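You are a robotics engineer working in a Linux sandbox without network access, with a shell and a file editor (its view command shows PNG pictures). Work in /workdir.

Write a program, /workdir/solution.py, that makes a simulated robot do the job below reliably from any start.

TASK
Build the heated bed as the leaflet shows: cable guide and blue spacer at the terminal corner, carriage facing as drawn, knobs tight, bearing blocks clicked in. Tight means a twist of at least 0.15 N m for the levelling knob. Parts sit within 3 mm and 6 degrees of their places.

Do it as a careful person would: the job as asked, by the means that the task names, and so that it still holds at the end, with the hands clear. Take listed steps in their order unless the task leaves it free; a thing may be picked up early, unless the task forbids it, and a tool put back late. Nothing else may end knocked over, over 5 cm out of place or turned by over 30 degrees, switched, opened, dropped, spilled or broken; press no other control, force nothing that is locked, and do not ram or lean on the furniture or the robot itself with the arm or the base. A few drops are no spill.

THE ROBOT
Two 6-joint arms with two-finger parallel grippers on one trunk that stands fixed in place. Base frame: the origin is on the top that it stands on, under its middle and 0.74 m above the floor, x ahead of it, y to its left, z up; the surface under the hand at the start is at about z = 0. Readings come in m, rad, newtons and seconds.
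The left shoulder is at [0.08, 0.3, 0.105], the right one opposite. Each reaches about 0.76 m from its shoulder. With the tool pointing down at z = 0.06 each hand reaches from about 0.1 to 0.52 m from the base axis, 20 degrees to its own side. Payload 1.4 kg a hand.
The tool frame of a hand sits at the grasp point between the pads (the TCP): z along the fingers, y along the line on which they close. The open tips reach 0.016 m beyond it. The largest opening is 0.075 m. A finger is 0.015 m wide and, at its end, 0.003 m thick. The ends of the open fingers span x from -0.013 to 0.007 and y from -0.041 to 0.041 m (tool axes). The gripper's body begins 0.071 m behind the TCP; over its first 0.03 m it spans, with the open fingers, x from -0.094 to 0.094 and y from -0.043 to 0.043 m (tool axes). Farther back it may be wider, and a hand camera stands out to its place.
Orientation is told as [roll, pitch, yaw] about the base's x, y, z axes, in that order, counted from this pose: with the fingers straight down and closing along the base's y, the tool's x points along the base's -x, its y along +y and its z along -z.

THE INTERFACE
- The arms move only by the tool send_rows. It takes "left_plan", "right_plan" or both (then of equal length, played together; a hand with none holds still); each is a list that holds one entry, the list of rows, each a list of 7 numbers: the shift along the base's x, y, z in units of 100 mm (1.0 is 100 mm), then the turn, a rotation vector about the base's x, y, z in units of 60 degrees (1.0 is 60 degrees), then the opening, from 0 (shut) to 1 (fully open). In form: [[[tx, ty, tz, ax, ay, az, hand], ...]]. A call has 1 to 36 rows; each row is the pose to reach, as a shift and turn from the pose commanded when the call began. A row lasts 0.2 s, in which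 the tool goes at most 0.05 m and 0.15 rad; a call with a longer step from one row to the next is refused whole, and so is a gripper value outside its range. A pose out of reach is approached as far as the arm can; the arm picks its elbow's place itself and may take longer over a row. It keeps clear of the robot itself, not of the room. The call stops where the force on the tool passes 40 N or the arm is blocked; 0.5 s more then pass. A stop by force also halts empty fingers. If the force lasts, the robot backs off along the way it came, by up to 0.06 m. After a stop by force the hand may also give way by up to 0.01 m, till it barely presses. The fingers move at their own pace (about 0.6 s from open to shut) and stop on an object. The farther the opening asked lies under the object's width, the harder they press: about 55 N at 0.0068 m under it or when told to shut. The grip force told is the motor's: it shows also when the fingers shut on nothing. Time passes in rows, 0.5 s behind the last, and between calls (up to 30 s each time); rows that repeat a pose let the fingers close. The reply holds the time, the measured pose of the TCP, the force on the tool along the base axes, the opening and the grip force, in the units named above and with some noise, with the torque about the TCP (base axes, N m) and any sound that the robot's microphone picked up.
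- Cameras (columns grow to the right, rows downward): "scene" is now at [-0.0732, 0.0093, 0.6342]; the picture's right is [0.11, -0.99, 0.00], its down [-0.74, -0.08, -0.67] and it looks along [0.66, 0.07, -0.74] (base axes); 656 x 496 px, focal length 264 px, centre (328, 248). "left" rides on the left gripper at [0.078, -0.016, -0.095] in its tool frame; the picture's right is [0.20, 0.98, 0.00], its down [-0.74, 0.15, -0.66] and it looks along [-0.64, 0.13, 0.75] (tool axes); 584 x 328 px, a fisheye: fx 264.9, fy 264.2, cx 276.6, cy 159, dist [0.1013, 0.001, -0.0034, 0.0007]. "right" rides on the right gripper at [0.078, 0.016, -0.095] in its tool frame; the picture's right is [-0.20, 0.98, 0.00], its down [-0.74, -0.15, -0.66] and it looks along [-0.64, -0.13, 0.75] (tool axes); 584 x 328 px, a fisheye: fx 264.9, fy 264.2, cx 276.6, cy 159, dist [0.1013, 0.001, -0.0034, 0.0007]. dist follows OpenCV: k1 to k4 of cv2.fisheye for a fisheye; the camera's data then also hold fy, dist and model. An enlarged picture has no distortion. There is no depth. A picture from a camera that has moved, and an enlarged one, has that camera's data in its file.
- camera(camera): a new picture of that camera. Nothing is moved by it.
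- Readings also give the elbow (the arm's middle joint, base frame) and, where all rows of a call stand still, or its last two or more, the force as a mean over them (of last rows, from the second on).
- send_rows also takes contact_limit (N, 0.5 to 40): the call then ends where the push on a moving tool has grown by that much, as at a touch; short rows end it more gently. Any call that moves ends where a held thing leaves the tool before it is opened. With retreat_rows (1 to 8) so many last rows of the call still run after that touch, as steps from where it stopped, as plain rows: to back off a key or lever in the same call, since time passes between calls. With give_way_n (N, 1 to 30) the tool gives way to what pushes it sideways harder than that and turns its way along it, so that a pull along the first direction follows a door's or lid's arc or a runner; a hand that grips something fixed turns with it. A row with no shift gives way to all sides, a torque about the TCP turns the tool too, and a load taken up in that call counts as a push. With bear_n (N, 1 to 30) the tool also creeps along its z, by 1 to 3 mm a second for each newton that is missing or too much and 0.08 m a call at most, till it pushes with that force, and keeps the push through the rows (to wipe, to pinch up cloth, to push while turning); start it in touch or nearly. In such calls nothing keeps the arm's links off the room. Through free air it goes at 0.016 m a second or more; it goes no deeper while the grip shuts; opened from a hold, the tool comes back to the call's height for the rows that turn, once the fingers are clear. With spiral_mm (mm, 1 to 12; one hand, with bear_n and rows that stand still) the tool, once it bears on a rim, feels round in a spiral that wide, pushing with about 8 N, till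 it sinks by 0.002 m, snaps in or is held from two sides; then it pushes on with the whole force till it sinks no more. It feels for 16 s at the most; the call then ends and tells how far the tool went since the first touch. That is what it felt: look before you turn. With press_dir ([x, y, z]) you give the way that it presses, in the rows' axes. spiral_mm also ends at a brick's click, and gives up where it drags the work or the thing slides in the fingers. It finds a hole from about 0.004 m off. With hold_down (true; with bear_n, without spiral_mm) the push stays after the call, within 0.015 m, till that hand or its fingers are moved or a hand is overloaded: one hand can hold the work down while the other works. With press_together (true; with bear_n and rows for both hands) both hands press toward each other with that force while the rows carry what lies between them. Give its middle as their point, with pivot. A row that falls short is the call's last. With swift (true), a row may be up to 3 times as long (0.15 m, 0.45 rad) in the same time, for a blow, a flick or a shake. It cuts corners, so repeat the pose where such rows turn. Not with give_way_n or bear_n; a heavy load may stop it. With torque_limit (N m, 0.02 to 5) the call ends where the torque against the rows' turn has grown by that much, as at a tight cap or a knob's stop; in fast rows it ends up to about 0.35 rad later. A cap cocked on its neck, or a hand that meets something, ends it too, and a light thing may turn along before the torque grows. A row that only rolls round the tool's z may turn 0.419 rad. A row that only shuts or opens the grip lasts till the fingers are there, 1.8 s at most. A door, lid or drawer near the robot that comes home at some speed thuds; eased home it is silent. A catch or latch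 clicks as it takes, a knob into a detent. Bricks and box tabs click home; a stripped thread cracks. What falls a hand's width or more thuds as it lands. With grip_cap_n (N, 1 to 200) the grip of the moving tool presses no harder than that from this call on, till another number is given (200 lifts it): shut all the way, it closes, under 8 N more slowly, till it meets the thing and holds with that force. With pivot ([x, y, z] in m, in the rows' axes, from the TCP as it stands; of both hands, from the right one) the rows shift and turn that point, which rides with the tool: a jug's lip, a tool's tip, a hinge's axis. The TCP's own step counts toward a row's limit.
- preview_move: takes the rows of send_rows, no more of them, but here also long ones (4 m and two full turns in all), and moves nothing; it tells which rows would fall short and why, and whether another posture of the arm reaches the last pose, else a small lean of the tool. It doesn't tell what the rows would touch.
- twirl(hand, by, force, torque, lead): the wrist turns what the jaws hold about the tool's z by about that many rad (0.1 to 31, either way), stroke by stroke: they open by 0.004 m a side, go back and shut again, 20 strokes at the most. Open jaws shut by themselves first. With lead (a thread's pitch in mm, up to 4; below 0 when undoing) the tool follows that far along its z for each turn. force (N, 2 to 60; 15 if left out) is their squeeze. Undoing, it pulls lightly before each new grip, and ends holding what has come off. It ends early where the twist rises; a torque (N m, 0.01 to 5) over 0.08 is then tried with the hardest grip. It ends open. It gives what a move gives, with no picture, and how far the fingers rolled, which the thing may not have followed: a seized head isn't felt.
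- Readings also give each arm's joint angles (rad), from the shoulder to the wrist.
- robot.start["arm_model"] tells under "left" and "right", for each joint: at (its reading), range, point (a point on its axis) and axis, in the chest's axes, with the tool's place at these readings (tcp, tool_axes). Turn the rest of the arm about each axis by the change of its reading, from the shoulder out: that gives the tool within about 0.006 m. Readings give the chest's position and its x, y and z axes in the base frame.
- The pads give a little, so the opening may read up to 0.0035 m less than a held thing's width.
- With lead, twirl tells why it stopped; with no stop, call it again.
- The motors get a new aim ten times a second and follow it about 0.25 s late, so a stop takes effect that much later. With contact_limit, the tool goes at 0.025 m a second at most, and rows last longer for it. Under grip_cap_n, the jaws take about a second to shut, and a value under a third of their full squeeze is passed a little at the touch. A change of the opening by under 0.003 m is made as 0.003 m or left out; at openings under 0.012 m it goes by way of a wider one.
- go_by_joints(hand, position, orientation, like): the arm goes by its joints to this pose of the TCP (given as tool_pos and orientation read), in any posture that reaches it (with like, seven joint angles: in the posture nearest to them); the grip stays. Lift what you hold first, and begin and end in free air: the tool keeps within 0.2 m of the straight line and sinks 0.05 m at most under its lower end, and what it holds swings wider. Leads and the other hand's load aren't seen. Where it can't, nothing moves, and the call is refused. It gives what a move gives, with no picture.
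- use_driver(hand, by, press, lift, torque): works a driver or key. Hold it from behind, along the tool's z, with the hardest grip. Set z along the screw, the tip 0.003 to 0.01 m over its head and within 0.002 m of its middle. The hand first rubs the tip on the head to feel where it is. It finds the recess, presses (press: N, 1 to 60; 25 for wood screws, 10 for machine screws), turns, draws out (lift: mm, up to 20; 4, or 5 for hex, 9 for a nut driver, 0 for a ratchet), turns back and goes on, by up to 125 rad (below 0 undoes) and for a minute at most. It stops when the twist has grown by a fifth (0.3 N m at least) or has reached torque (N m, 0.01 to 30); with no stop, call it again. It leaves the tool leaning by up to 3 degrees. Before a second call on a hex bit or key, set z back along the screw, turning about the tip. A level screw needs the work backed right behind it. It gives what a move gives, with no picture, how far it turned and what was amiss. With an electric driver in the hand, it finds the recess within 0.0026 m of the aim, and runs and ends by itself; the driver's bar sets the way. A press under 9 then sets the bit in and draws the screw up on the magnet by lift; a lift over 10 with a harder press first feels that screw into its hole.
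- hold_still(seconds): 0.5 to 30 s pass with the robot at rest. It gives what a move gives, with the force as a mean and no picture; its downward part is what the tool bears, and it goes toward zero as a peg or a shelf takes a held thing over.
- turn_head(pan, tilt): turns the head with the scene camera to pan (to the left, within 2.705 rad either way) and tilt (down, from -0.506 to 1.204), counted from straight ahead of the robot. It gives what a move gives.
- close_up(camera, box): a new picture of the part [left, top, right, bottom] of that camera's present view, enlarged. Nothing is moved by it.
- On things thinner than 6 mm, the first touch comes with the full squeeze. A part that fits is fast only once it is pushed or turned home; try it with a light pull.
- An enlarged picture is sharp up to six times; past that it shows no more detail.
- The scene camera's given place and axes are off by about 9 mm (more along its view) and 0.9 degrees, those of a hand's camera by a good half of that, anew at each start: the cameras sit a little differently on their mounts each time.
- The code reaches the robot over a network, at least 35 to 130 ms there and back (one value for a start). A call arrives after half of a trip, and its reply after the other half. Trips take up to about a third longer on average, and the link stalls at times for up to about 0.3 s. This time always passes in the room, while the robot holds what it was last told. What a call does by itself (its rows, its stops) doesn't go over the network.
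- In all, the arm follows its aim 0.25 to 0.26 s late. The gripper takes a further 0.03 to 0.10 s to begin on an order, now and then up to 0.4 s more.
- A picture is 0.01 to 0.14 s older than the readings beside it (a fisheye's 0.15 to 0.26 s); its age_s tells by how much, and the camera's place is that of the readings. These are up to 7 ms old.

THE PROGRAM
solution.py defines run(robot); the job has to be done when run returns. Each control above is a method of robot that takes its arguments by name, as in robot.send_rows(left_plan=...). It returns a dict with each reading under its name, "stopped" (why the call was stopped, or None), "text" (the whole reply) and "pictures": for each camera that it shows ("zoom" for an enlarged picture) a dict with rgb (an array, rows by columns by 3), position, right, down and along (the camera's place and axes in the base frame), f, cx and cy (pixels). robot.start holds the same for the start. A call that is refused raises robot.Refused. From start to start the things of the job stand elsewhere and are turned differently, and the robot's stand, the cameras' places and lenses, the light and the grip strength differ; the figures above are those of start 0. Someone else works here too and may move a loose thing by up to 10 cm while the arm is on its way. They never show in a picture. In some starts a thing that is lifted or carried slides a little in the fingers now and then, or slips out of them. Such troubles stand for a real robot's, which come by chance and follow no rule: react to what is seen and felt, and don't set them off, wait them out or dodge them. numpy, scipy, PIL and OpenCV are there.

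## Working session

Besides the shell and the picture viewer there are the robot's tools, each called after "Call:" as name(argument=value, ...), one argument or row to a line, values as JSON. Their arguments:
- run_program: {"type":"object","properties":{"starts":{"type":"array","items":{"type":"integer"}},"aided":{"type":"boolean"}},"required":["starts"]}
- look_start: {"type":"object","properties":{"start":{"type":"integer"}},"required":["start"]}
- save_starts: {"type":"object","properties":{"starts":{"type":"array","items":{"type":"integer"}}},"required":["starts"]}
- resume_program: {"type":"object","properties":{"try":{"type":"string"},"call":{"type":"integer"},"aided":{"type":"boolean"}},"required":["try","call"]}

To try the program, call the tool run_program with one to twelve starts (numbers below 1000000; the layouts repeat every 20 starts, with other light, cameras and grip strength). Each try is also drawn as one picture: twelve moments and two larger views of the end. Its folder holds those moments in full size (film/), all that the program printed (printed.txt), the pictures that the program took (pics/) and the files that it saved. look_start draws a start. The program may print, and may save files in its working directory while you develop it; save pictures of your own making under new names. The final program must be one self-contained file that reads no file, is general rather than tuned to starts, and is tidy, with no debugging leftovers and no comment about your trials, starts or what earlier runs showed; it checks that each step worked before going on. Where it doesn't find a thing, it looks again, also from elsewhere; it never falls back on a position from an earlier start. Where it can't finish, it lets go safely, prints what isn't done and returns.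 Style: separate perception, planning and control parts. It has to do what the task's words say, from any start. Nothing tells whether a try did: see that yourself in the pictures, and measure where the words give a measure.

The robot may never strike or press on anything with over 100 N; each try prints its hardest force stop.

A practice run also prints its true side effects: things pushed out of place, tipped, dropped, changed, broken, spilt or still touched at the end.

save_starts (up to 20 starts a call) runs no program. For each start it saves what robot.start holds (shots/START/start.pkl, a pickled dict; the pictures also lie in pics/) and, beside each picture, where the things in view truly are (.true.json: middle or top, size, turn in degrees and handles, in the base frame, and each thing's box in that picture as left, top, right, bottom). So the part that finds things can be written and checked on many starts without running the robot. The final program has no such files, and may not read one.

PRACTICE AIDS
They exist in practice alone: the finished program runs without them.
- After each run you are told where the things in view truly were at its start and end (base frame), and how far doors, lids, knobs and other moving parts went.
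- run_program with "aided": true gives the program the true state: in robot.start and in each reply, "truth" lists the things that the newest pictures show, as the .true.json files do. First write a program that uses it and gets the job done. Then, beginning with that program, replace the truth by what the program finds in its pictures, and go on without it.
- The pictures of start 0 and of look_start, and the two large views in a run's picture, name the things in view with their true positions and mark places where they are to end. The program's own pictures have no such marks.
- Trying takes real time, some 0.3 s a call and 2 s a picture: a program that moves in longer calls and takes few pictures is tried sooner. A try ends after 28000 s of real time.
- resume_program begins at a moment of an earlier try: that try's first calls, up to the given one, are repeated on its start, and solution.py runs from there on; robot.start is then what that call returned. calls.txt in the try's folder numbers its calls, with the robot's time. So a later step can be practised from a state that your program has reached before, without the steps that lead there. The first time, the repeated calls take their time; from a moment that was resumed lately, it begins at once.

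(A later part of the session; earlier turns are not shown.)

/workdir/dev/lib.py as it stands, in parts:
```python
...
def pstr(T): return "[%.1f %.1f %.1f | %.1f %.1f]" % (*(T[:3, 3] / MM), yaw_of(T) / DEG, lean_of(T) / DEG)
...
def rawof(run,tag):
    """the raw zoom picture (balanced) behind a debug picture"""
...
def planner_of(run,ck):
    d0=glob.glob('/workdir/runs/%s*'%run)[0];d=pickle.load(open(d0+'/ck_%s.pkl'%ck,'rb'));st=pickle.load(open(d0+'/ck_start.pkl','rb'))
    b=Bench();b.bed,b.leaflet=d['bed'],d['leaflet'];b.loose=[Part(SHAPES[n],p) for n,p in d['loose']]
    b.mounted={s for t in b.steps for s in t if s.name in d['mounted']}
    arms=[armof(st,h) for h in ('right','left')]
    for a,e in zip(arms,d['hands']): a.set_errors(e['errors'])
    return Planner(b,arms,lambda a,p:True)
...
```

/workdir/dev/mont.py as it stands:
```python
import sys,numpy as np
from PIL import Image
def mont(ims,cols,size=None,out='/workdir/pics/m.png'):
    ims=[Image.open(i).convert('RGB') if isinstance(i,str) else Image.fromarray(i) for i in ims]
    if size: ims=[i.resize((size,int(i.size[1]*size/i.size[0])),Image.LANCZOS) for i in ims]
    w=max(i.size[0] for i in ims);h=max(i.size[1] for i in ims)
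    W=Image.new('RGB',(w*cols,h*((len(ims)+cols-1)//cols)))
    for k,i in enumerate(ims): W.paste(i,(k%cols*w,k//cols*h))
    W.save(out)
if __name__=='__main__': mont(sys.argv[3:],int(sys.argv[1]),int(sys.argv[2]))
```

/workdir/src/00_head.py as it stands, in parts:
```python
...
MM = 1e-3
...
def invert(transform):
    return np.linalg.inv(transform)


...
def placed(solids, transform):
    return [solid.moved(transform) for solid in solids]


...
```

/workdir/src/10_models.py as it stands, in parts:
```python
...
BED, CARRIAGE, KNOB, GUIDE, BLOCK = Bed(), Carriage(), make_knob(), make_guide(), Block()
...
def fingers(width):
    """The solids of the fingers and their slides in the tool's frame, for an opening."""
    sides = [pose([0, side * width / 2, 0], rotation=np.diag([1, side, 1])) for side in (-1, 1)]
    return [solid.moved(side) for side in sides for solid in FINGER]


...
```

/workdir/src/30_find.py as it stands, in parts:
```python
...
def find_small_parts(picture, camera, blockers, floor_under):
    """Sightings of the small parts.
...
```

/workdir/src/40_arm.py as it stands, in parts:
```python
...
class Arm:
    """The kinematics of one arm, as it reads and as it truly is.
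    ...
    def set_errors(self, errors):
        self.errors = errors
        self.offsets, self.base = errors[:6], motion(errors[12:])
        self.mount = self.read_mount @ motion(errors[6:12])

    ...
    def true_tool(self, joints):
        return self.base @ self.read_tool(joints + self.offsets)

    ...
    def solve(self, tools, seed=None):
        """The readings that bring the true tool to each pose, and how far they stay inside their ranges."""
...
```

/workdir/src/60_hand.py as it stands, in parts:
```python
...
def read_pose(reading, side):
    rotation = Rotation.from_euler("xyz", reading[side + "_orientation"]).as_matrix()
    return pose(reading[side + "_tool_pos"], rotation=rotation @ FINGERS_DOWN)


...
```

```bash
cd /workdir; sed -n 300,620p src/70_job.py
```

```text
            height = self.examine(hand, leg.part)
            leg = self.planner.amended(leg)
            if leg and ground_gap(leg.take.tool, hand.tool) < 0.02 and angle_between(leg.take.tool, hand.tool) < 0.3:
                return hand, leg._replace(take=leg.take._replace(place=raised(leg.take.place, height)))
        raise Trouble(f"no settled way to take the {slot.shape.name}")

    def grasp(self, hand, leg):
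        """Comes down on the leg's part and closes the fingers on it."""
        shape, place, grip = leg.part.shape, leg.take.place, GRIPS[leg.part.shape]
        goal = place @ grasp_offset(shape, leg.take.hold)
        hand.go(raised(goal, shape.height - grip.point[2] * MM + 6 * MM))
        hand.centre(goal, 2 * MM, 3)
        if not hand.lower(raised(goal, MM), 8 * MM):
            raise Trouble(f"the fingers met something on their way to the {shape.name}")
        hand.centre(goal, MM, 3, slack=1.5 * MM)
        close = hand.picture(surroundings(shape, place, 5 * MM))
        fit = self.fit(hand, shape, place, [close], leeway(2, 1.5, 0.3, 3), (20, 10, 5, 3),
                       self.bench.mounted_solids(self.bench.bed, leg.slot))
        if fit.support < 0.5 or ground_gap(fit.pose, place) > 4 * MM:
            raise Trouble(f"the {shape.name} has moved")
        hand.grip(0, grip_cap_n=grip.squeeze)
        narrowest = min([*grip.widths.values(), *grip.spare.values()]) * MM
        if not narrowest - 5 * MM < hand.width < grip_width(shape, leg.take.hold) + 3 * MM:
            raise Trouble(f"the fingers did not close on the {shape.name}")
        in_tool = invert(hand.tool) @ fit.pose
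        in_tool[1, 3] -= apply(in_tool, np.array(grip.point) * MM)[1]
        hand.load = Load(leg.part, in_tool, hand.width, leg)

    def see_load(self, hand, pictures):
        """Measures how the part lies in the fingers, in which it may have slid."""
        shape, guess = hand.load.part.shape, hand.tool @ hand.load.in_tool
        fit = self.fit(hand, shape, guess, pictures, leeway(1, 0.7, 0.7, 4), (12, 6, 4, 3))
        if fit.support < 0.7:
            slid = self.best_fit(hand, shape, [guess, raised(guess, -4 * MM)], pictures, leeway(3, 3, 5, 5), WIDE_REACH)
            fit = slid if slid.support > fit.support + 0.1 else fit
        if fit.support < 0.4:
            raise Trouble(f"the {shape.name} is not seen in the fingers")
        log("  in tool", pstr(hand.load.in_tool), "->", pstr(invert(hand.tool) @ fit.pose), motion_vector(invert(guess) @ fit.pose) / np.repeat([MM, DEG], 3))  #dbg
        hand.load = hand.load._replace(in_tool=invert(hand.tool) @ fit.pose)

    def let_go(self, hand, height):
        hand.relax()
        hand.grip(grip_width(hand.load.part.shape, hand.load.leg.take.hold) + LEAVING_GAP)
        hand.load = None
        hand.rise(height)

    def put_down(self, hand, stance):
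        """Stands the held part on the table."""
        part, self.stance = hand.load.part, stance
        self.hover(hand, stance.place @ invert(hand.load.in_tool), 12 * MM)
        with suppress(Trouble):
            self.see_load(hand, [hand.picture(surroundings(part.shape, hand.tool @ hand.load.in_tool, 5 * MM))])
        hand.lower(raised(stance.place @ invert(hand.load.in_tool), -3 * MM), 3 * MM, 4.0)
        part.pose = levelled(hand.tool @ hand.load.in_tool)
        self.bench.loose.append(part)
        self.let_go(hand, part.shape.height + 5 * MM)

    # Mounting

    def sight(self, hand, slot, twin):
        """Measures the held part and the bed; returns the tool's pose for the part seated as its twin."""
        held = apply(hand.tool @ hand.load.in_tool, slot.shape.hull.corners)
        seat = apply(self.bench.bed, slot.seat[:3, 3])
        wide = hand.picture()
        if slot.shape is CARRIAGE:
            close = hand.picture(around(seat + 0.02 * UP, 0.06))
            self.see_load(hand, [wide, close])
        else:
            close = hand.picture(np.vstack([held, around(seat, 0.025)]))
            self.see_load(hand, [close])
        return self.see_bed(hand, wide, close) @ twin @ invert(hand.load.in_tool)

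    def engage(self, hand, slot, twin):
        """Lowers the held part till it has entered its slot; returns the tool's pose for the part seated."""
        goal = self.bench.bed @ twin @ invert(hand.load.in_tool)
        for _ in range(2):
            self.hover(hand, goal, slot.entry + ENTRY_GAP)
            goal = self.sight(hand, slot, twin)
            if ground_gap(goal, hand.tool) < 15 * MM:
                break
        for aside in ENTRY_PROBES:
            hand.go(raised(goal, slot.entry + 4 * MM), hold=1)
            goal = self.sight(hand, slot, twin)
            points = apply(hand.load.in_tool, STUDS if slot.shape is CARRIAGE else np.zeros(3))
            aim = pose(apply(pose(yaw=tool_yaw(goal)), np.r_[aside, 0] * MM)) @ goal
            hand.centre(raised(aim, slot.entry + 2.5 * MM), 0.45 * MM, 6, points, 1.5 * MM)
            log("  centred", ((apply(aim, points) - apply(hand.tool, points)) / MM).ravel())  #dbg
            if hand.lower(raised(aim, slot.entry - (2.6 if slot.shape is BLOCK else 3.2) * MM), 2 * MM):
                return goal
            log("  STALL", ((apply(aim, points) - apply(hand.tool, points)) / MM).ravel())  #dbg
            hand.rise(ENTRY_GAP)
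        raise Trouble(f"the {slot.name} does not go on")

    def push_home(self, hand, slot, twin, goal):
        """Takes a part that has entered its slot down to its seat and lets go."""
        if slot.shape is BLOCK:
            slot.pressed_home = hand.press(goal, CLICK_PUSH)
            log("  pressed", slot.pressed_home, difference(goal, hand.tool) / np.repeat([MM, DEG], 3))  #dbg
            if not slot.pressed_home and hand.tool[2, 3] - self.sight(hand, slot, twin)[2, 3] > slot.entry - MM:
                raise Trouble(f"the {slot.name} does not go into its pocket")
        else:
            hand.lower(raised(goal, KNOB_TRAVEL if slot.shape is KNOB else -MM), 6 * MM, play=MM)
            log("  down", difference(goal, hand.tool) / np.repeat([MM, DEG], 3))  #dbg
        self.bench.mounted.add(slot)
        self.let_go(hand, slot.entry + 10 * MM)

    def see_seat(self, hand, slot):
        """The poses of a slot's seat and of its part as the hand sees them; the latter is None if it isn't there."""
        shape, wide = slot.shape, hand.picture()
        close = hand.picture(surroundings(shape, self.bench.bed @ slot.seat, 15 * MM))
        bed = self.see_bed(hand, wide, close)
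        seat, pictures = bed @ slot.seat, [wide, close] if shape is CARRIAGE else [close]
        blockers = placed(BED.studs + BED.raised[1:], bed) + self.bench.mounted_solids(bed, slot)
        likely = [pose(KNOB_TRAVEL / 2 * UP, turn * DEG) for turn in (0, 10, 20)] if shape is KNOB else [np.eye(4)]
        fit = self.best_fit(hand, shape, seat @ likely, pictures, leeway(1, 2, 1, 8), WIDE_REACH[1:], blockers)
        if fit.support < 0.6:
            turns = {GUIDE: (0, -25, 25), KNOB: (0, 15)}.get(shape, [0])
            others = [pose(share * slot.entry * UP, turn * DEG) for share in (0.1, 0.55, 1) for turn in turns]
            other = self.best_fit(hand, shape, seat @ others, pictures, leeway(3, 4, 3, 12), WIDE_REACH, blockers)
            fit = other if other.support > fit.support + 0.1 else fit
        log("  seat", slot.name, motion_vector(invert(seat) @ fit.pose) / np.repeat([MM, DEG], 3), fit.support)  #dbg
        return seat, fit.pose if fit.support > 0.45 else None

    def check_seat(self, hand, slot):
        fault = seat_fault(slot, *self.see_seat(hand, slot))
        if fault:
            raise Trouble(f"the {slot.name} {fault}")

    def mend(self, slot):
        """Looks again at a slot that should be filled and sets its part right; returns False if it is empty."""
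        self.stance = stance = self.planner.visit(slot)
        hand, twin = self.hand_of(stance.hold.arm), invert(self.bench.bed) @ stance.place
        hand.opening = grip_width(slot.shape, stance.hold) + LEAVING_GAP + 2 * MM
        self.hover(hand, stance.tool, slot.entry + 1.5 * ENTRY_GAP)
        seat, place = self.see_seat(hand, slot)
        if place is None or not seat_fault(slot, seat, place):
            return place is not None
        turn = invert(slot.seat) @ twin
        self.grasp(hand, Leg(Part(slot.shape, place), stance._replace(place=place @ turn), stance, slot))
        goal, height = seat @ turn @ invert(hand.load.in_tool), place[2, 3] - seat[2, 3]
        if height < slot.entry - 2 * MM and ground_gap(place, seat) < 4 * MM:
            hand.centre(goal, 0.6 * MM, 5, apply(hand.load.in_tool, slot.shape.hull.corners))
        else:
            self.bench.mounted.remove(slot)
            hand.rise(slot.entry + ENTRY_GAP - height)
            goal = self.engage(hand, slot, twin)
        self.push_home(hand, slot, twin, goal)
        self.check_seat(hand, slot)
        return True

    def fill(self, slot):
        """Fetches a part and mounts it, by way of other spots on the table if need be."""
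        if slot in self.bench.mounted:
            if self.mend(slot):
                return
            self.bench.mounted.remove(slot)
        for _ in range(4):
            self.search()
            if not self.bench.parts(slot.shape):
                raise Trouble(f"no {slot.shape.name} is to be seen")
            hand, leg = self.approach(slot)
            self.grasp(hand, leg)
            self.bench.loose.remove(leg.part)
            hand.rise(18 * MM)
            checkpoint(self, "held " + slot.name)  #dbg
            if leg.slot:
                self.stance, twin = leg.leave, invert(self.bench.bed) @ leg.leave.place
                self.push_home(hand, slot, twin, self.engage(hand, slot, twin))
                return self.check_seat(hand, slot)
            self.put_down(hand, leg.leave)
        raise Trouble(f"no hand gets the {slot.name} to its place")

    # Screwing

    def see_knob(self, hand, place):
        """The middle of the underside of a knob that sits on its stud near this place."""
        guesses = [pose(place, turn * DEG) for turn in (0, 10, 20)]
        close = hand.picture(surroundings(KNOB, guesses[0], 11 * MM))
        fit = self.best_fit(hand, KNOB, guesses, [close], leeway(3, 2, 0.5, 12), WIDE_REACH)
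        if fit.support < 0.5:
            raise Trouble("the knob is not seen on its stud")
        return fit.pose[:3, 3]

    def stroke(self, hand, tools, drift):
        """Grips a knob and turns it through the tool poses, ending shifted by drift; returns whether it got tight."""
        hand.grip(0, grip_cap_n=200)
        tools = tools.copy()
        tools[:, :3, 3] += np.linspace(hand.tool[:3, 3] - tools[0, :3, 3], drift, len(tools))
        postures, twists = hand.arm.postures(tools), []
        if hand.follow(postures[2::2], pace=2, swift=True, torque_limit=SEATING_TWIST):
            for posture in postures[np.argmin(abs(postures[:, 5] - hand.joints[5])) + 1:]:
                hand.send(hand.line(hand.aim, posture + hand.sag, 1.0))
                twists.append(hand.twist)
                if hand.twist > 2 * FIRM_TWIST or len(twists) > 2 and min(twists[-3:]) > FIRM_TWIST:
                    hand.relax()
                    return True
        return False

    def tighten(self, slot):
        """Screws a knob down, stroke by stroke, till it is tight on the carriage."""
        place = apply(self.bench.bed, slot.seat[:3, 3]) + KNOB_TRAVEL / 2 * UP
        sweep = self.planner.sweep(slot, place)
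        hand = self.hand_of(sweep.hold.arm)
        log("sweep", hand.side, len(sweep.tools), sweep.hold.tilt / DEG, sweep.merit)  #dbg
        self.stance = Stance(sweep.merit, sweep.hold, pose(place), pose(place) @ sweep.tools[0])
        hand.opening = SWEEP_OPENING
        self.hover(hand, self.stance.tool, 20 * MM)
        place = home = self.see_knob(hand, place)
        hand.centre(pose(place) @ sweep.tools[0], 2 * MM, 3)
        advance = THREAD_PITCH * len(sweep.tools) * SWEEP_STEP / (2 * np.pi)
        for _ in range(int(2.5 * KNOB_TRAVEL / advance)):
            tools = pose(place) @ sweep.tools
            hand.centre(tools[0], 2 * MM, 6, slack=2 * MM)
            log("stroke", _, place / MM, difference(tools[0], hand.tool) / np.repeat([MM, DEG], 3), truth_knob())  #dbg
            tight = self.stroke(hand, tools, np.r_[(home - place)[:2], -advance])
            hand.grip(SWEEP_OPENING)
            if tight:
                hand.rise(25 * MM)
                seat, knob = self.see_seat(hand, slot)
                if knob is None or knob[2, 3] - seat[2, 3] > 0.55 * KNOB_TRAVEL:
                    raise Trouble(f"the {slot.name} has stuck before it is down")
                return
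            back = hand.arm.postures(tools[::3])
            reached = np.argmin(abs(back[:, 5] - hand.joints[5]))
            hand.move(back[max(reached - 1, 0)::-1], hold=1, pace=3, swift=True)
            place = self.see_knob(hand, place)
        raise Trouble(f"the {slot.name} does not get tight")

    # The whole

    def install(self, slot):
        self.fill(slot)
        if slot.shape is KNOB:
            self.tighten(slot)

    def recover(self):
        """Empties the hands, lifts them and looks at what lies before them."""
        for hand in [hand for hand in self.hands if not hand.parked]:
            hand.relax()
            slot = hand.load and hand.load.leg.slot
            if slot in self.bench.mounted or not hand.holds():
                if slot:
                    self.bench.mounted.add(slot)
                hand.grip(max(hand.width + LEAVING_GAP, hand.opening))
                hand.load = None
            if hand.tips[2] < SAFE_HEIGHT:
                hand.rise(SAFE_HEIGHT - hand.tips[2])
            if hand.load:
                self.put_down(hand, self.planner.spot_for(hand.load.part, hand.load.leg.take))
            if self.bench.bed is not None:
                self.see_parts(hand, hand.picture())

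    def persist(self, action, *arguments, attempts=ATTEMPTS):
        """Tries an action several times, with a recovery after each trouble; returns whether it worked."""
        for attempt in range(attempts):
            try:
                self.stance = None
                if self.upset:
                    self.recover()
                    self.upset = False
                if attempt % 4 == 3:
                    self.survey(self.find_bed())
                action(*arguments)
                return True
            except (Trouble, self.robot.Refused, ValueError) as trouble:
                print(f"trouble: {trouble}")
                log("TROUBLE", action.__name__, trouble, "" if isinstance(trouble, Trouble) else traceback.format_exc())  #dbg
                checkpoint(self, "trouble %d" % _N[1])  #dbg
                self.upset = True
                self.planner.failed += [self.stance] * bool(self.stance)
        return False

    def build(self):
        """Goes through the leaflet's steps; returns the names of the parts that are not built in."""
        steps = self.bench.steps
        undone = [slot for step in steps for slot in step]
        if getattr(self, "resumed", 0): undone = [slot for slot in undone if slot.name not in _DONE]  #dbg
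        if getattr(self, "resumed", 0) or self.persist(self.prepare, attempts=3):  #dbg
        #fin if self.persist(self.prepare, attempts=3):
            checkpoint(self, "prepared")  #dbg
            for step in steps:
                for slot in sorted(step, key=lambda slot: -(self.bench.bed @ slot.seat)[1, 3]):
                    if slot not in undone: continue  #dbg
                    if not self.persist(self.install, slot):
                        return [slot.name for slot in undone]
                    undone.remove(slot)
                    _DONE.append(slot.name)  #dbg
                    checkpoint(self, slot.name)  #dbg
                if step[0].shape is SHORT_SPACER:
                    # The fingers have just worked beside the guide, which turns freely on its stud.
                    self.persist(self.mend, steps[0][0], attempts=3)
        return [slot.name for slot in undone]

    def leave(self):
        """Parks both hands; what one can't put away is set down right below it."""
        if self.persist(self.clear_way, attempts=3):
            return
        for hand in self.hands:
            with suppress(Trouble):
                if hand.load:
                    hand.lower(raised(hand.tool, -hand.tips[2]), 5 * MM)
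                    self.let_go(hand, SAFE_HEIGHT)


def run(robot):
    job = Job(robot)
    undone = job.build()
    job.leave()
    print("not done: " + ", ".join(undone) if undone else "the heated bed is built")
```

```bash
cd /workdir; cat dev/lib.py; cat dev/t17.py; cat dev/dbg.py; cat dev/x16.py; cat dev/t22.py; ls runs | tail -30
```

```text
import sys,glob,pickle,json,time
sys.path.insert(0,'/workdir/dev')
from mont import mont
for _f in sorted(glob.glob('/workdir/src/*.py')): exec(compile(open(_f).read(),_f,'exec'))
np.set_printoptions(precision=2,suppress=True,linewidth=170)
def startof(s): return pickle.load(open(f'/workdir/shots/{s}/start.pkl','rb'))
def truthof(s): return json.load(open(f'/workdir/shots/{s}/pics/000_scene.true.json'))['things']
def readtool(rd,h): return pose(rd[h+'_tool_pos'],rotation=Rotation.from_euler('xyz',rd[h+'_orientation']).as_matrix()@FINGERS_DOWN)
def armof(st,h): return Arm(st['arm_model'][h],np.array(st['chest position']),invert(readtool(st,h))@camera_pose(st['pictures'][h]))
def overlay(pic,T,outline,blockers=(),reach=3,im=None):
    im=pic.rgb.clip(0,255).astype('u1').copy() if im is None else im
    m=match_edges(pic,T,outline,list(blockers),reach)
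    for r in m:
        u=pic.pixels(apply(T,r[:3]));e=abs((u-r[3:5])@r[5:7])
        cv2.circle(im,tuple(u.round().astype(int)),1,(0,255,0) if r[7]>0 and e<1.2 else (255,0,255),-1)
    return im

SHAPES={s.name:s for s in (BED,CARRIAGE)+SMALL_SHAPES}
def pstr(T): return "[%.1f %.1f %.1f | %.1f %.1f]" % (*(T[:3, 3] / MM), yaw_of(T) / DEG, lean_of(T) / DEG)
def fits_of(run,shape=None,tags=None):
    """recorded fits of a run, ready to be replayed"""
    from PIL import Image
    d=glob.glob('/workdir/runs/%s*'%run)[0];index=[(j,json.load(open(j))) for j in sorted(glob.glob(d+'/pics/*zoom.json'))]
    keys=np.array([[m['f'],m['cx'],m['cy'],*m['position']] for j,m in index]);f=open(d+'/fits.pkl','rb')
    while True:
        try: r=pickle.load(f)
        except EOFError: return
        if shape and r['shape']!=shape or tags and r['tag'] not in tags: continue
        ks=[np.argmin(abs(keys-p).sum(1)) for p in r['pics']]
        r['pictures']=[Picture(dict(index[k][1],rgb=np.array(Image.open(index[k][0][:-4]+'png').convert('RGB'))),r['gains']) for k in ks]
        r['blockers']=[Solid(c) for c in r['blockers']];r['shape']=SHAPES[r['shape']]
        yield r
def refit(r,**kw):
    r=dict(r,**kw);return fit_pose(r['pictures'],r['guess'],r['shape'].outline,r['blockers'],r['leeway'],r['reaches'])
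def rawof(run,tag):
    """the raw zoom picture (balanced) behind a debug picture"""
    from PIL import Image
    d=glob.glob('/workdir/runs/%s*'%run)[0];a=np.array(Image.open(glob.glob(d+'/d%03d_*'%tag)[0])).astype('f4')
    best=None
    for j in sorted(glob.glob(d+'/pics/*zoom.png')):
        im=Image.open(j)
        if im.size!=a.shape[1::-1]: continue
        b=np.array(im.convert('RGB')).astype('f4');g=a.mean((0,1))/b.mean((0,1));e=abs(a[::4,::4]-b[::4,::4]*g).mean()
        if best is None or e<best[0]: best=(e,j,g,b)
        if e<1.5: break
    return Picture(dict(json.load(open(best[1][:-3]+'json')),rgb=best[3]),best[2])
def planner_of(run,ck):
    d0=glob.glob('/workdir/runs/%s*'%run)[0];d=pickle.load(open(d0+'/ck_%s.pkl'%ck,'rb'));st=pickle.load(open(d0+'/ck_start.pkl','rb'))
    b=Bench();b.bed,b.leaflet=d['bed'],d['leaflet'];b.loose=[Part(SHAPES[n],p) for n,p in d['loose']]
    b.mounted={s for t in b.steps for s in t if s.name in d['mounted']}
    arms=[armof(st,h) for h in ('right','left')]
    for a,e in zip(arms,d['hands']): a.set_errors(e['errors'])
    return Planner(b,arms,lambda a,p:True)
def sstr(P,s): return '%s y%d t%d m%.2f'%('RL'[P.arms.index(s.hold.arm)],s.hold.yaw,round(s.hold.tilt/DEG),s.merit)
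# regression of small-part fits: old paint against the one in src
import lib
from lib import *
def oldpaint(hue, spread, saturation):
    def likeness(rgb):
        red, green, blue = rgb[..., 0], rgb[..., 1], rgb[..., 2]
        top = np.maximum(np.maximum(red, green), blue)
        strength = (top - np.minimum(np.minimum(red, green), blue)) / (top + 4)
        angle = np.arctan2(3 ** 0.5 * (green - blue), 2 * red - green - blue) / DEG
        return (ramp(strength, saturation - 0.07, saturation + 0.07) * ramp(top, 15, 30) * ramp(spread - abs(wrap(angle - hue, 360)), -3, 3))
    return likeness
OLD={KNOB:oldpaint(-2,13,.33),TALL_SPACER:oldpaint(17,11,.47),BLOCK:oldpaint(46,14,.52),GUIDE:oldpaint(133,51,.3),SHORT_SPACER:oldpaint(222,25,.47)}
for run in sys.argv[1:]:
    res={}
    for k,r in enumerate(fits_of(run)):
        sh=r['shape']
        if sh not in OLD or (sh in(KNOB,BLOCK) and k%5): continue
        new=sh.colour;a=refit(r);sh.colour=OLD[sh];b=refit(r);sh.colour=new
        d=motion_vector(invert(b.pose)@a.pose)
        res.setdefault(sh.name,[]).append((b.support,a.support,np.linalg.norm(d[:3])/MM,r['tag']))
    for n,v in res.items():
        v=np.array(v);good=v[:,0]>.7
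        print(run,n,len(v),'old %.2f/%.2f new %.2f/%.2f'%(v[:,0].mean(),v[:,0].min(),v[:,1].mean(),v[:,1].min()),'shift',np.percentile(v[good,2],[50,100]) if good.any() else '', 'worse',v[v[:,1]<v[:,0]-.08][:,[3,0,1]].round(2).tolist())


import pickle, time, traceback
from PIL import Image
np.set_printoptions(precision=2, suppress=True, linewidth=200)
_LOG = open("log.txt", "a")
_T0 = time.time()
_N = [0, 0]
LAST = [None]


def log(*a):
    print(*[("%.2f" % x if isinstance(x, (float, np.floating)) else x) for x in a], file=_LOG, flush=True)


def pstr(T):
    return "[%.1f %.1f %.1f | %.1f %.1f]" % (*(T[:3, 3] / MM), yaw_of(T) / DEG, lean_of(T) / DEG)


def trace(hand, aims, options):
    r = hand.reply
    T = hand.tool
    log("   .%d t%.1f %s n%d lag%s at%s y%.1f F%s w%.1f/%.0f" % (_N[1], r["time"], hand.side[0], len(aims), ((hand.aim - hand.motors) / DEG).round(1), (T[:3, 3] / MM).round(1), tool_yaw(T) / DEG, hand.force, hand.width / MM, r[hand.side + "_finger_force"]), "Tz%.2f" % r[hand.side + "_ft_torque"][2],
        options or "", (r["stopped"] or "")[:90], [l for l in r["text"].splitlines() if not re.match(r"time|left_|right_|chest|head|stops so|stopped|\w+ joints allow", l)] or "")


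def shot(name, pic, *fits):
    im = pic.rgb.clip(0, 255).astype("u1").copy()
    for T, outline, blockers in fits:
        for r in match_edges(pic, T, outline, list(blockers), 3):
            u = pic.pixels(apply(T, r[:3]))
            cv2.circle(im, tuple(int(v) for v in u.round()), 1, (0, 255, 0) if r[7] > 0 and abs((u - r[3:5]) @ r[5:7]) < 1.2 else (255, 0, 255), -1)
    _N[0] += 1
    Image.fromarray(im).save("d%03d_%s.jpg" % (_N[0], name.replace(" ", "_")), quality=90)
    return "d%03d" % _N[0]


class Counted:
    def __init__(s, robot):
        s._r = robot
        s.start = robot.start
        s.Refused = robot.Refused

    def __getattr__(s, k):
        f = getattr(s._r, k)

        def g(**kw):
            r = f(**kw)
            _N[1] += 1
            LAST[0] = r
            return r
        return g


_SHAPES = {s.name: s for s in (BED, CARRIAGE) + SMALL_SHAPES}
_SAVED = []
_DONE = []


def _pack(x, job):
    if isinstance(x, Shape):
        return ("@shape", x.name)
    if isinstance(x, Arm):
        return ("@arm", [h.arm for h in job.hands].index(x))
    if isinstance(x, Part):
        return ("@part", x.shape.name, x.pose)
    if isinstance(x, Slot):
        return ("@slot", x.name)
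    if isinstance(x, tuple) and hasattr(x, "_fields"):
        return ("@nt", type(x).__name__, [_pack(v, job) for v in x])
    return x


def _unpack(x, job):
    if isinstance(x, tuple) and x and isinstance(x[0], str):
        if x[0] == "@shape":
            return _SHAPES[x[1]]
        if x[0] == "@arm":
            return job.hands[x[1]].arm
        if x[0] == "@part":
            return Part(_SHAPES[x[1]], x[2])
        if x[0] == "@slot":
            return slot_named(job, x[1])
        if x[0] == "@nt":
            return globals()[x[1]](*[_unpack(v, job) for v in x[2]])
    return x


def slot_named(job, name):
    return next(s for step in job.bench.steps for s in step if s.name == name)


def checkpoint(job, name):
    """state as plain data, for resume_program"""
    d = dict(calls=_N[1], time=max(h.reply.get("time", 0) for h in job.hands), bed=job.bench.bed, leaflet=job.bench.leaflet, head=(job.head.error, job.head.gains),
             loose=[(p.shape.name, p.pose) for p in job.bench.loose], mounted=[s.name for s in job.bench.mounted], done=list(_DONE), upset=job.upset, pressed=[s.name for s in job.bench.mounted if s.pressed_home],
             hands=[dict(errors=h.arm.errors, aim=h.aim, sag=h.sag, joints=h.joints, opening=h.opening, parked=h.parked, width=h.width, load=_pack(h.load, job)) for h in job.hands])
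    if not _SAVED:
        _SAVED.append(1)
        pickle.dump(job.robot.start, open("ck_start.pkl", "wb"))
    pickle.dump(d, open("ck_%s.pkl" % name.replace(" ", "_"), "wb"))
    log("CHECKPOINT", name, "calls", _N[1], "time", d["time"], "real %.0f" % (time.time() - _T0))


def restore(robot, start, d):
    reply = robot.start
    robot.start = start
    _N[1] = d["calls"]
    job = Job(robot)
    job.bench.bed, job.bench.leaflet = d["bed"], d["leaflet"]
    job.head.error, job.head.gains = d["head"]
    job.bench.loose += [Part(_SHAPES[n], p) for n, p in d["loose"]]
    job.bench.mounted |= {slot_named(job, n) for n in d["mounted"]}
    _DONE.extend(d.get("done", d["mounted"]))
    for n in d.get("pressed", []):
        slot_named(job, n).pressed_home = True
    job.resumed, job.upset = 1, d.get("upset", False)
    reply = robot.hold_still(seconds=0.5)
    for h, e in zip(job.hands, d["hands"]):
        h.arm.set_errors(e["errors"])
        h.opening, h.parked, h.load, h.joints = e["opening"], e["parked"], _unpack(e.get("load"), job), e["joints"]
        h.note(reply)
        h.aim, h.sag = e["aim"], e["sag"]
    return job


def begin(robot):
    robot = Counted(robot)
    if CK:
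        return restore(robot, *CK)
    return Job(robot)


def truth_knob():
    return [(x["name"][:3], x["centre"], x["yaw"], x["tilt"]) for x in (LAST[0].get("truth") or []) if ("knob" in x["name"] or "heated" in x["name"]) and x["centre"][2] > 0.01]


_FITS = open("fits.pkl", "ab")


def keepfit(tag, hand, shape, guess, pictures, blockers, leeway, reaches):
    pickle.dump(dict(tag=tag, shape=shape.name, guess=guess, camera=hand.camera, tool=hand.tool, gains=hand.gains, leeway=leeway, reaches=reaches,
                     blockers=[b.corners.astype("f4") for b in blockers], pics=[(p.f, *(p.middle + 0.5), *p.read_pose[:3, 3]) for p in pictures]), _FITS)
    _FITS.flush()


def verdict(job):
    """errors of the finished bed from the truth, in aided runs"""
    job.head.turn(0, 1.0)
    T = job.robot.camera(camera="scene").get("truth") or []
    pickle.dump(T, open("truth_end.pkl", "wb"))


def run(robot):
    job = begin(robot)
    try:
        undone = job.build()
        job.leave()
        print("undone", undone)
        checkpoint(job, "end")
        verdict(job)
    except Exception:
        log(traceback.format_exc())
        print("failed")
import sys; sys.path.insert(0,'/workdir/dev')
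from lib import *
P=planner_of('043_start134','cable_guide');b=P.bench
part=b.parts(SHORT_SPACER)[0];print(pstr(part.pose),[pstr(a.base@pose(a.foot)) for a in P.arms],[t['centre'] for t in truthof(14) if 'bed' in t['name']],pstr(b.bed))
obs=P.obstacles(part);room=P.room(part,part.pose[:3,3])
for hold in P.holds(SHORT_SPACER):
    pl=twins(SHORT_SPACER,part.pose);e=P.ease(SHORT_SPACER,hold,pl,LOOK_HEIGHT/2)
    out=[]
    for k in np.flatnonzero(np.isfinite(e)):
        tool=pl[k]@grasp_offset(SHORT_SPACER,hold);body=hand_body(30*MM)
        out.append((round(body.clearance(tool,room)/MM),round(tool_yaw(tool)/DEG),round(float(e[k]),1)))
    print('RL'[P.arms.index(hold.arm)],round(hold.tilt/DEG),sorted(out)[::-1][:6])
038_start0
039_start0
040_start101
040_start102
040_start103
040_start104
040_start105
040_start106
040_start107
040_start108
040_start109
040_start110
040_start111
040_start114
041_start0
042_start0
043_start121
043_start122
043_start123
043_start124
043_start125
043_start127
043_start128
043_start129
043_start130
043_start131
043_start134
043_start139
044_start0
045_start0
```

```bash
cd /workdir; grep -n "TROUBLE" runs/043_start122/log.txt | head -5; grep -n "TROUBLE" runs/043_start128/log.txt | head -5; grep -n -B3 "TROUBLE" runs/043_start122/log.txt | cut -c1-220 | head -12;  grep -n -B3 "TROUBLE" runs/043_start128/log.txt | cut -c1-220 | head -12; time python3 dev/t17.py 043_start122 043_start128 043_start121 043_start125 043_start139
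```

```text
59:TROUBLE install the cable guide is not where it was 
76:TROUBLE install the cable guide is not where it was 
94:TROUBLE install the cable guide is not where it was 
112:TROUBLE install the cable guide is not where it was 
129:TROUBLE install the cable guide is not where it was 
62:TROUBLE install the cable guide is not where it was 
77:TROUBLE install the cable guide is not where it was 
94:TROUBLE install the cable guide is not where it was 
111:TROUBLE install the cable guide is not where it was 
127:TROUBLE install the cable guide is not where it was 
56-   .53 t73.3 l n26 lag[ 0.1  0.6 -0.3 -0.8 -0.5 -0.4] at[144.2 -14.7  77.9] y-135.2 F[-1.1  7.1 -1.8] w31.8/0 Tz0.06   
57-   .54 t74.3 l n2 lag[-0.1  0.9  0.2 -0.4 -0.5 -0.1] at[146.6 -14.4  62.8] y-135.0 F[-1.  -1.7  2.1] w31.8/0 Tz0.03   
58-  parts d021 [('kn', '[263.0 22.0 0.0 | 15.0 0.0]'), ('kn', '[288.4 -264.9 0.0 | 0.0 0.0]'), ('or', '[213.7 -65.5 0.0 | 0.0 0.0]'), ('or', '[158.9 -64.5 0.0 | 0.0 0.0]'), ('or', '[194.4 -109.6 0.0 | 0.0 0.0]')]
59:TROUBLE install the cable guide is not where it was 
--
73-   .71 t91.9 l n26 lag[-0.1  0.8 -0.9 -0.5 -0.5 -0.6] at[146.2 -11.4  76.9] y-135.0 F[-1.7  4.9 -2.3] w31.8/0 Tz0.05   
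74-   .72 t92.9 l n2 lag[-0.2  0.9  0.4 -0.7  0.5 -0.1] at[149.3 -11.9  63.5] y-135.2 F[-0.9  0.3  2. ] w31.8/0 Tz0.05   
75-  parts d028 [('kn', '[260.8 20.9 0.0 | 15.0 0.0]'), ('kn', '[288.0 -267.2 0.0 | 15.0 0.0]'), ('or', '[213.1 -66.0 0.0 | 0.0 0.0]'), ('or', '[158.0 -65.6 0.0 | 0.0 0.0]'), ('or', '[193.5 -111.1 -0.0 | 0.0 0.0]'), ('bl
76:TROUBLE install the cable guide is not where it was 
--
91-   .91 t110.6 l n26 lag[ 0.2  0.6 -0.4 -0.8 -0.7 -0.5] at[147.4 -15.6  78.6] y-135.0 F[-0.8  6.4 -2.6] w31.8/0 Tz0.04   
92-   .92 t111.6 l n2 lag[-0.   0.8  0.3 -0.6 -0.6  0.2] at[146.1 -15.   63.3] y-135.1 F[-1.3  3.7  0.1] w31.8/0 Tz-0.04   
59-   .61 t71.1 l n33 lag[ 0.6  0.8 -1.4  0.4 -0.5  0.2] at[  65.5 -106.2   75.4] y-165.1 F[ 0.9  8.7 -2.3] w32.4/0 Tz-0.01   
60-   .62 t72.1 l n2 lag[ 0.7  0.6 -0.2  0.3 -0.4  0.5] at[  63.8 -108.2   60.6] y-164.7 F[-0.2 -0.2  1.7] w32.4/0 Tz-0.03   
61-  parts d027 [('or', '[152.3 -179.0 0.0 | 0.0 0.0]')]
62:TROUBLE install the cable guide is not where it was 
--
74-   .77 t93.0 l n32 lag[-0.1  0.2  0.  -0.2 -0.6 -0.9] at[ 59.8 -99.6  77.3] y-164.8 F[ 0.3  5.6 -1.6] w32.4/0 Tz0.03   
75-   .78 t94.0 l n2 lag[-0.7 -1.   0.7 -0.2 -0.5 -0.6] at[ 60.2 -96.3  61.8] y-165.3 F[ 0.2 -4.4  0.7] w32.4/0 Tz0.00   
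76-  parts d032 [('or', '[151.4 -175.5 0.0 | 0.0 0.0]')]
77:TROUBLE install the cable guide is not where it was 
--
91-   .95 t114.7 l n33 lag[ 0.6  0.4 -0.9 -0.  -0.4  0.2] at[ 62.2 -97.5  72.1] y-165.1 F[ 0.8  5.2 -1.4] w32.4/0 Tz0.04   
92-   .96 t115.7 l n2 lag[ 0.6 -0.7 -0.5  0.2  0.5  0.8] at[ 60.8 -95.2  59. ] y-164.9 F[ 0.9 -4.   0.7] w32.4/0 Tz-0.02   
043_start122 cable guide 8 old 0.65/0.00 new 0.64/0.00 shift [0.   0.05] worse [[109.0, 0.24, 0.0]]
043_start128 cable guide 9 old 0.86/0.23 new 0.85/0.23 shift [0.  0.1] worse []
043_start128 blue spacer 7 old 0.74/0.61 new 0.80/0.64 shift [0. 0.] worse []
043_start128 orange spacer 15 old 0.97/0.86 new 0.97/0.86 shift [0.   0.01] worse []
043_start128 knob 37 old 0.93/0.75 new 0.92/0.75 shift [0.02 0.31] worse []
043_start128 bearing block 6 old 0.57/0.08 new 0.57/0.08 shift [0. 0.] worse []
043_start121 cable guide 15 old 0.81/0.30 new 0.85/0.30 shift [0.02 0.07] worse []
043_start121 blue spacer 8 old 0.83/0.65 new 0.83/0.67 shift [0.   0.21] worse []
043_start121 orange spacer 15 old 0.94/0.86 new 0.94/0.86 shift [0.   0.08] worse []
043_start121 knob 38 old 0.92/0.85 new 0.92/0.85 shift [0.01 0.38] worse []
043_start121 bearing block 9 old 0.60/0.07 new 0.59/0.07 shift [0.   0.04] worse []
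043_start125 cable guide 26 old 0.79/0.00 new 0.85/0.00 shift [0.02 0.07] worse [[42.0, 0.95, 0.75]]
043_start125 blue spacer 5 old 0.83/0.65 new 0.87/0.73 shift [0.06 0.11] worse []
043_start125 orange spacer 18 old 0.90/0.69 new 0.93/0.79 shift [0.  0.1] worse []
043_start125 knob 38 old 0.95/0.88 new 0.94/0.87 shift [0.   0.14] worse []
043_start125 bearing block 10 old 0.51/0.06 new 0.51/0.06 shift [0.   0.06] worse []
043_start139 cable guide 15 old 0.76/0.19 new 0.79/0.16 shift [0.01 0.18] worse []
043_start139 blue spacer 5 old 0.89/0.81 new 0.89/0.81 shift [0. 0.] worse []
043_start139 orange spacer 15 old 0.96/0.85 new 0.96/0.85 shift [0.   0.03] worse []
043_start139 knob 39 old 0.90/0.79 new 0.90/0.72 shift [0.02 0.32] worse []
043_start139 bearing block 4 old 0.33/0.07 new 0.33/0.07 shift [0. 0.] worse []
real	1m31.726s
user	1m27.955s
sys	0m1.274s
```

```bash
cd /workdir; cat > dev/t23.py <<'EOF'
import sys; sys.path.insert(0,'/workdir/dev')
from lib import *
for run,tags,side in (('043_start122',(21,28),1),('043_start128',(27,32),0)):
    P=planner_of(run,'trouble_'+sorted(glob.glob('/workdir/runs/%s/ck_trouble_*'%run),key=lambda s:int(s.split('_')[-1][:-4]))[0].split('_')[-1][:-4])
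    arm=P.arms[side]
    for tag in tags:
        pic=rawof(run,tag)
        joints=Arm.solve(arm.__class__.__new__(arm.__class__),0) if 0 else None
        e=arm.errors.copy();arm.set_errors(0*e);j=arm.solve(pic.read_pose@invert(arm.read_mount))[0][0];arm.set_errors(e)
        cam=arm.true_tool(j)@arm.mount
        s=find_small_parts(pic,cam,placed(fingers(32*MM),invert(arm.mount)),P.bench.floor_under)
        print(run,tag,[(x.shape.name,pstr(x.pose),round(x.overlap,2)) for x in s if x.shape is GUIDE])
EOF
python3 dev/t23.py
```

```text
043_start122 21 [('cable guide', '[156.2 -4.5 0.0 | 135.0 0.0]', np.float64(0.93))]
043_start122 28 [('cable guide', '[156.4 -4.8 -0.0 | 135.0 0.0]', np.float64(0.91))]
043_start128 27 [('cable guide', '[46.0 -112.1 0.0 | 105.0 0.0]', np.float64(0.91))]
043_start128 32 [('cable guide', '[49.5 -114.0 0.0 | 105.0 0.0]', np.float64(0.85))]
```

```bash
cd /workdir; cat dev/legs.py; for r in runs/043_*; do echo $r $(grep -E "^  down|^leg" $r/log.txt | awk '/^leg/{n=substr($2,1,2)} /^  down/{gsub(/[\[\]]/," "); printf "%s:%.0f ", n, $4}'); done
```

```text
import sys,glob,re
rows=[]
for d in sorted(glob.glob('/workdir/runs/%s*'%sys.argv[1])):
    cur=None
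    for l in open(d+'/log.txt'):
        if l.startswith('leg'):
            m=re.match(r'leg (.*?) (left|right) (\S+) (\S+) .*?\] (relay)? ?\[.*\] (\S+) (\S+)',l);cur=dict(run=d[-3:],name=m[1],side=m[2][0],yaw=m[3],tilt=float(m[4]),relay=bool(m[5]),take=float(m[6]),leave=float(m[7]),st=0,tr=[],held=0);rows.append(cur)
        elif cur and 'STALL' in l: cur['st']+=1
        elif cur and 'CHECKPOINT held' in l: cur['held']=1
        elif cur and l.startswith('TROUBLE'): cur['tr'].append(l[16:60].strip())
rows=[r for r in rows if r['held']]
print(len(rows),'legs',sum(r['relay'] for r in rows),'relays')
for lo,hi in ((-9,-1),(-1,-.5),(-.5,0),(0,.5),(.5,2)):
    s=[r for r in rows if not r['relay'] and lo<=r['leave']<hi];print(lo,hi,len(s),'with stall',sum(r['st']>0 for r in s),'trouble',sum(bool(r['tr']) for r in s))
for r in rows:
    if r['st'] or r['tr']: print(r['run'],r['name'],r['side'],r['yaw'],r['tilt'],'relay'*r['relay'],r['take'],r['leave'],'st',r['st'],r['tr'][:2])
runs/043_start121 ca:0 bl:1 or:-10 or:1 or:1 ca:0 kn:-3 kn:-5 kn:-5 kn:-5
runs/043_start122
runs/043_start123 ca:-26
runs/043_start124 ca:0 bl:1 or:1 or:1 or:1 ca:0 kn:-4 kn:-4 kn:-4 kn:-5
runs/043_start125 ca:0 bl:-0 or:1 or:1 or:1 ca:0 kn:-5 kn:-5 kn:-4 kn:-4
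runs/043_start127 ca:0 bl:0 or:1 or:1 or:0 ca:-1 kn:-5 kn:-5 kn:-4 kn:-5
runs/043_start128 ca:0 bl:1 or:0 or:1 or:0 ca:-0 kn:-4 kn:-5 kn:-5 kn:-4
runs/043_start129 ca:1 ca:0 bl:0 or:1 or:1 or:1 ca:-0 kn:-4 kn:-5 kn:-5 kn:-4
runs/043_start130 ca:0 bl:0 or:0 or:-18 or:1 or:0 ca:-0 kn:-5 kn:-4 kn:-5 kn:-4
runs/043_start131 ca:2 ca:0 bl:1 or:1 or:0 or:-0 ca:-1 kn:-5 kn:-4 kn:-5 kn:-5
runs/043_start134 ca:1
runs/043_start139 ca:0 bl:1 or:0 or:0 or:0 ca:0 kn:-5 kn:-5 kn:-5 kn:-4
```

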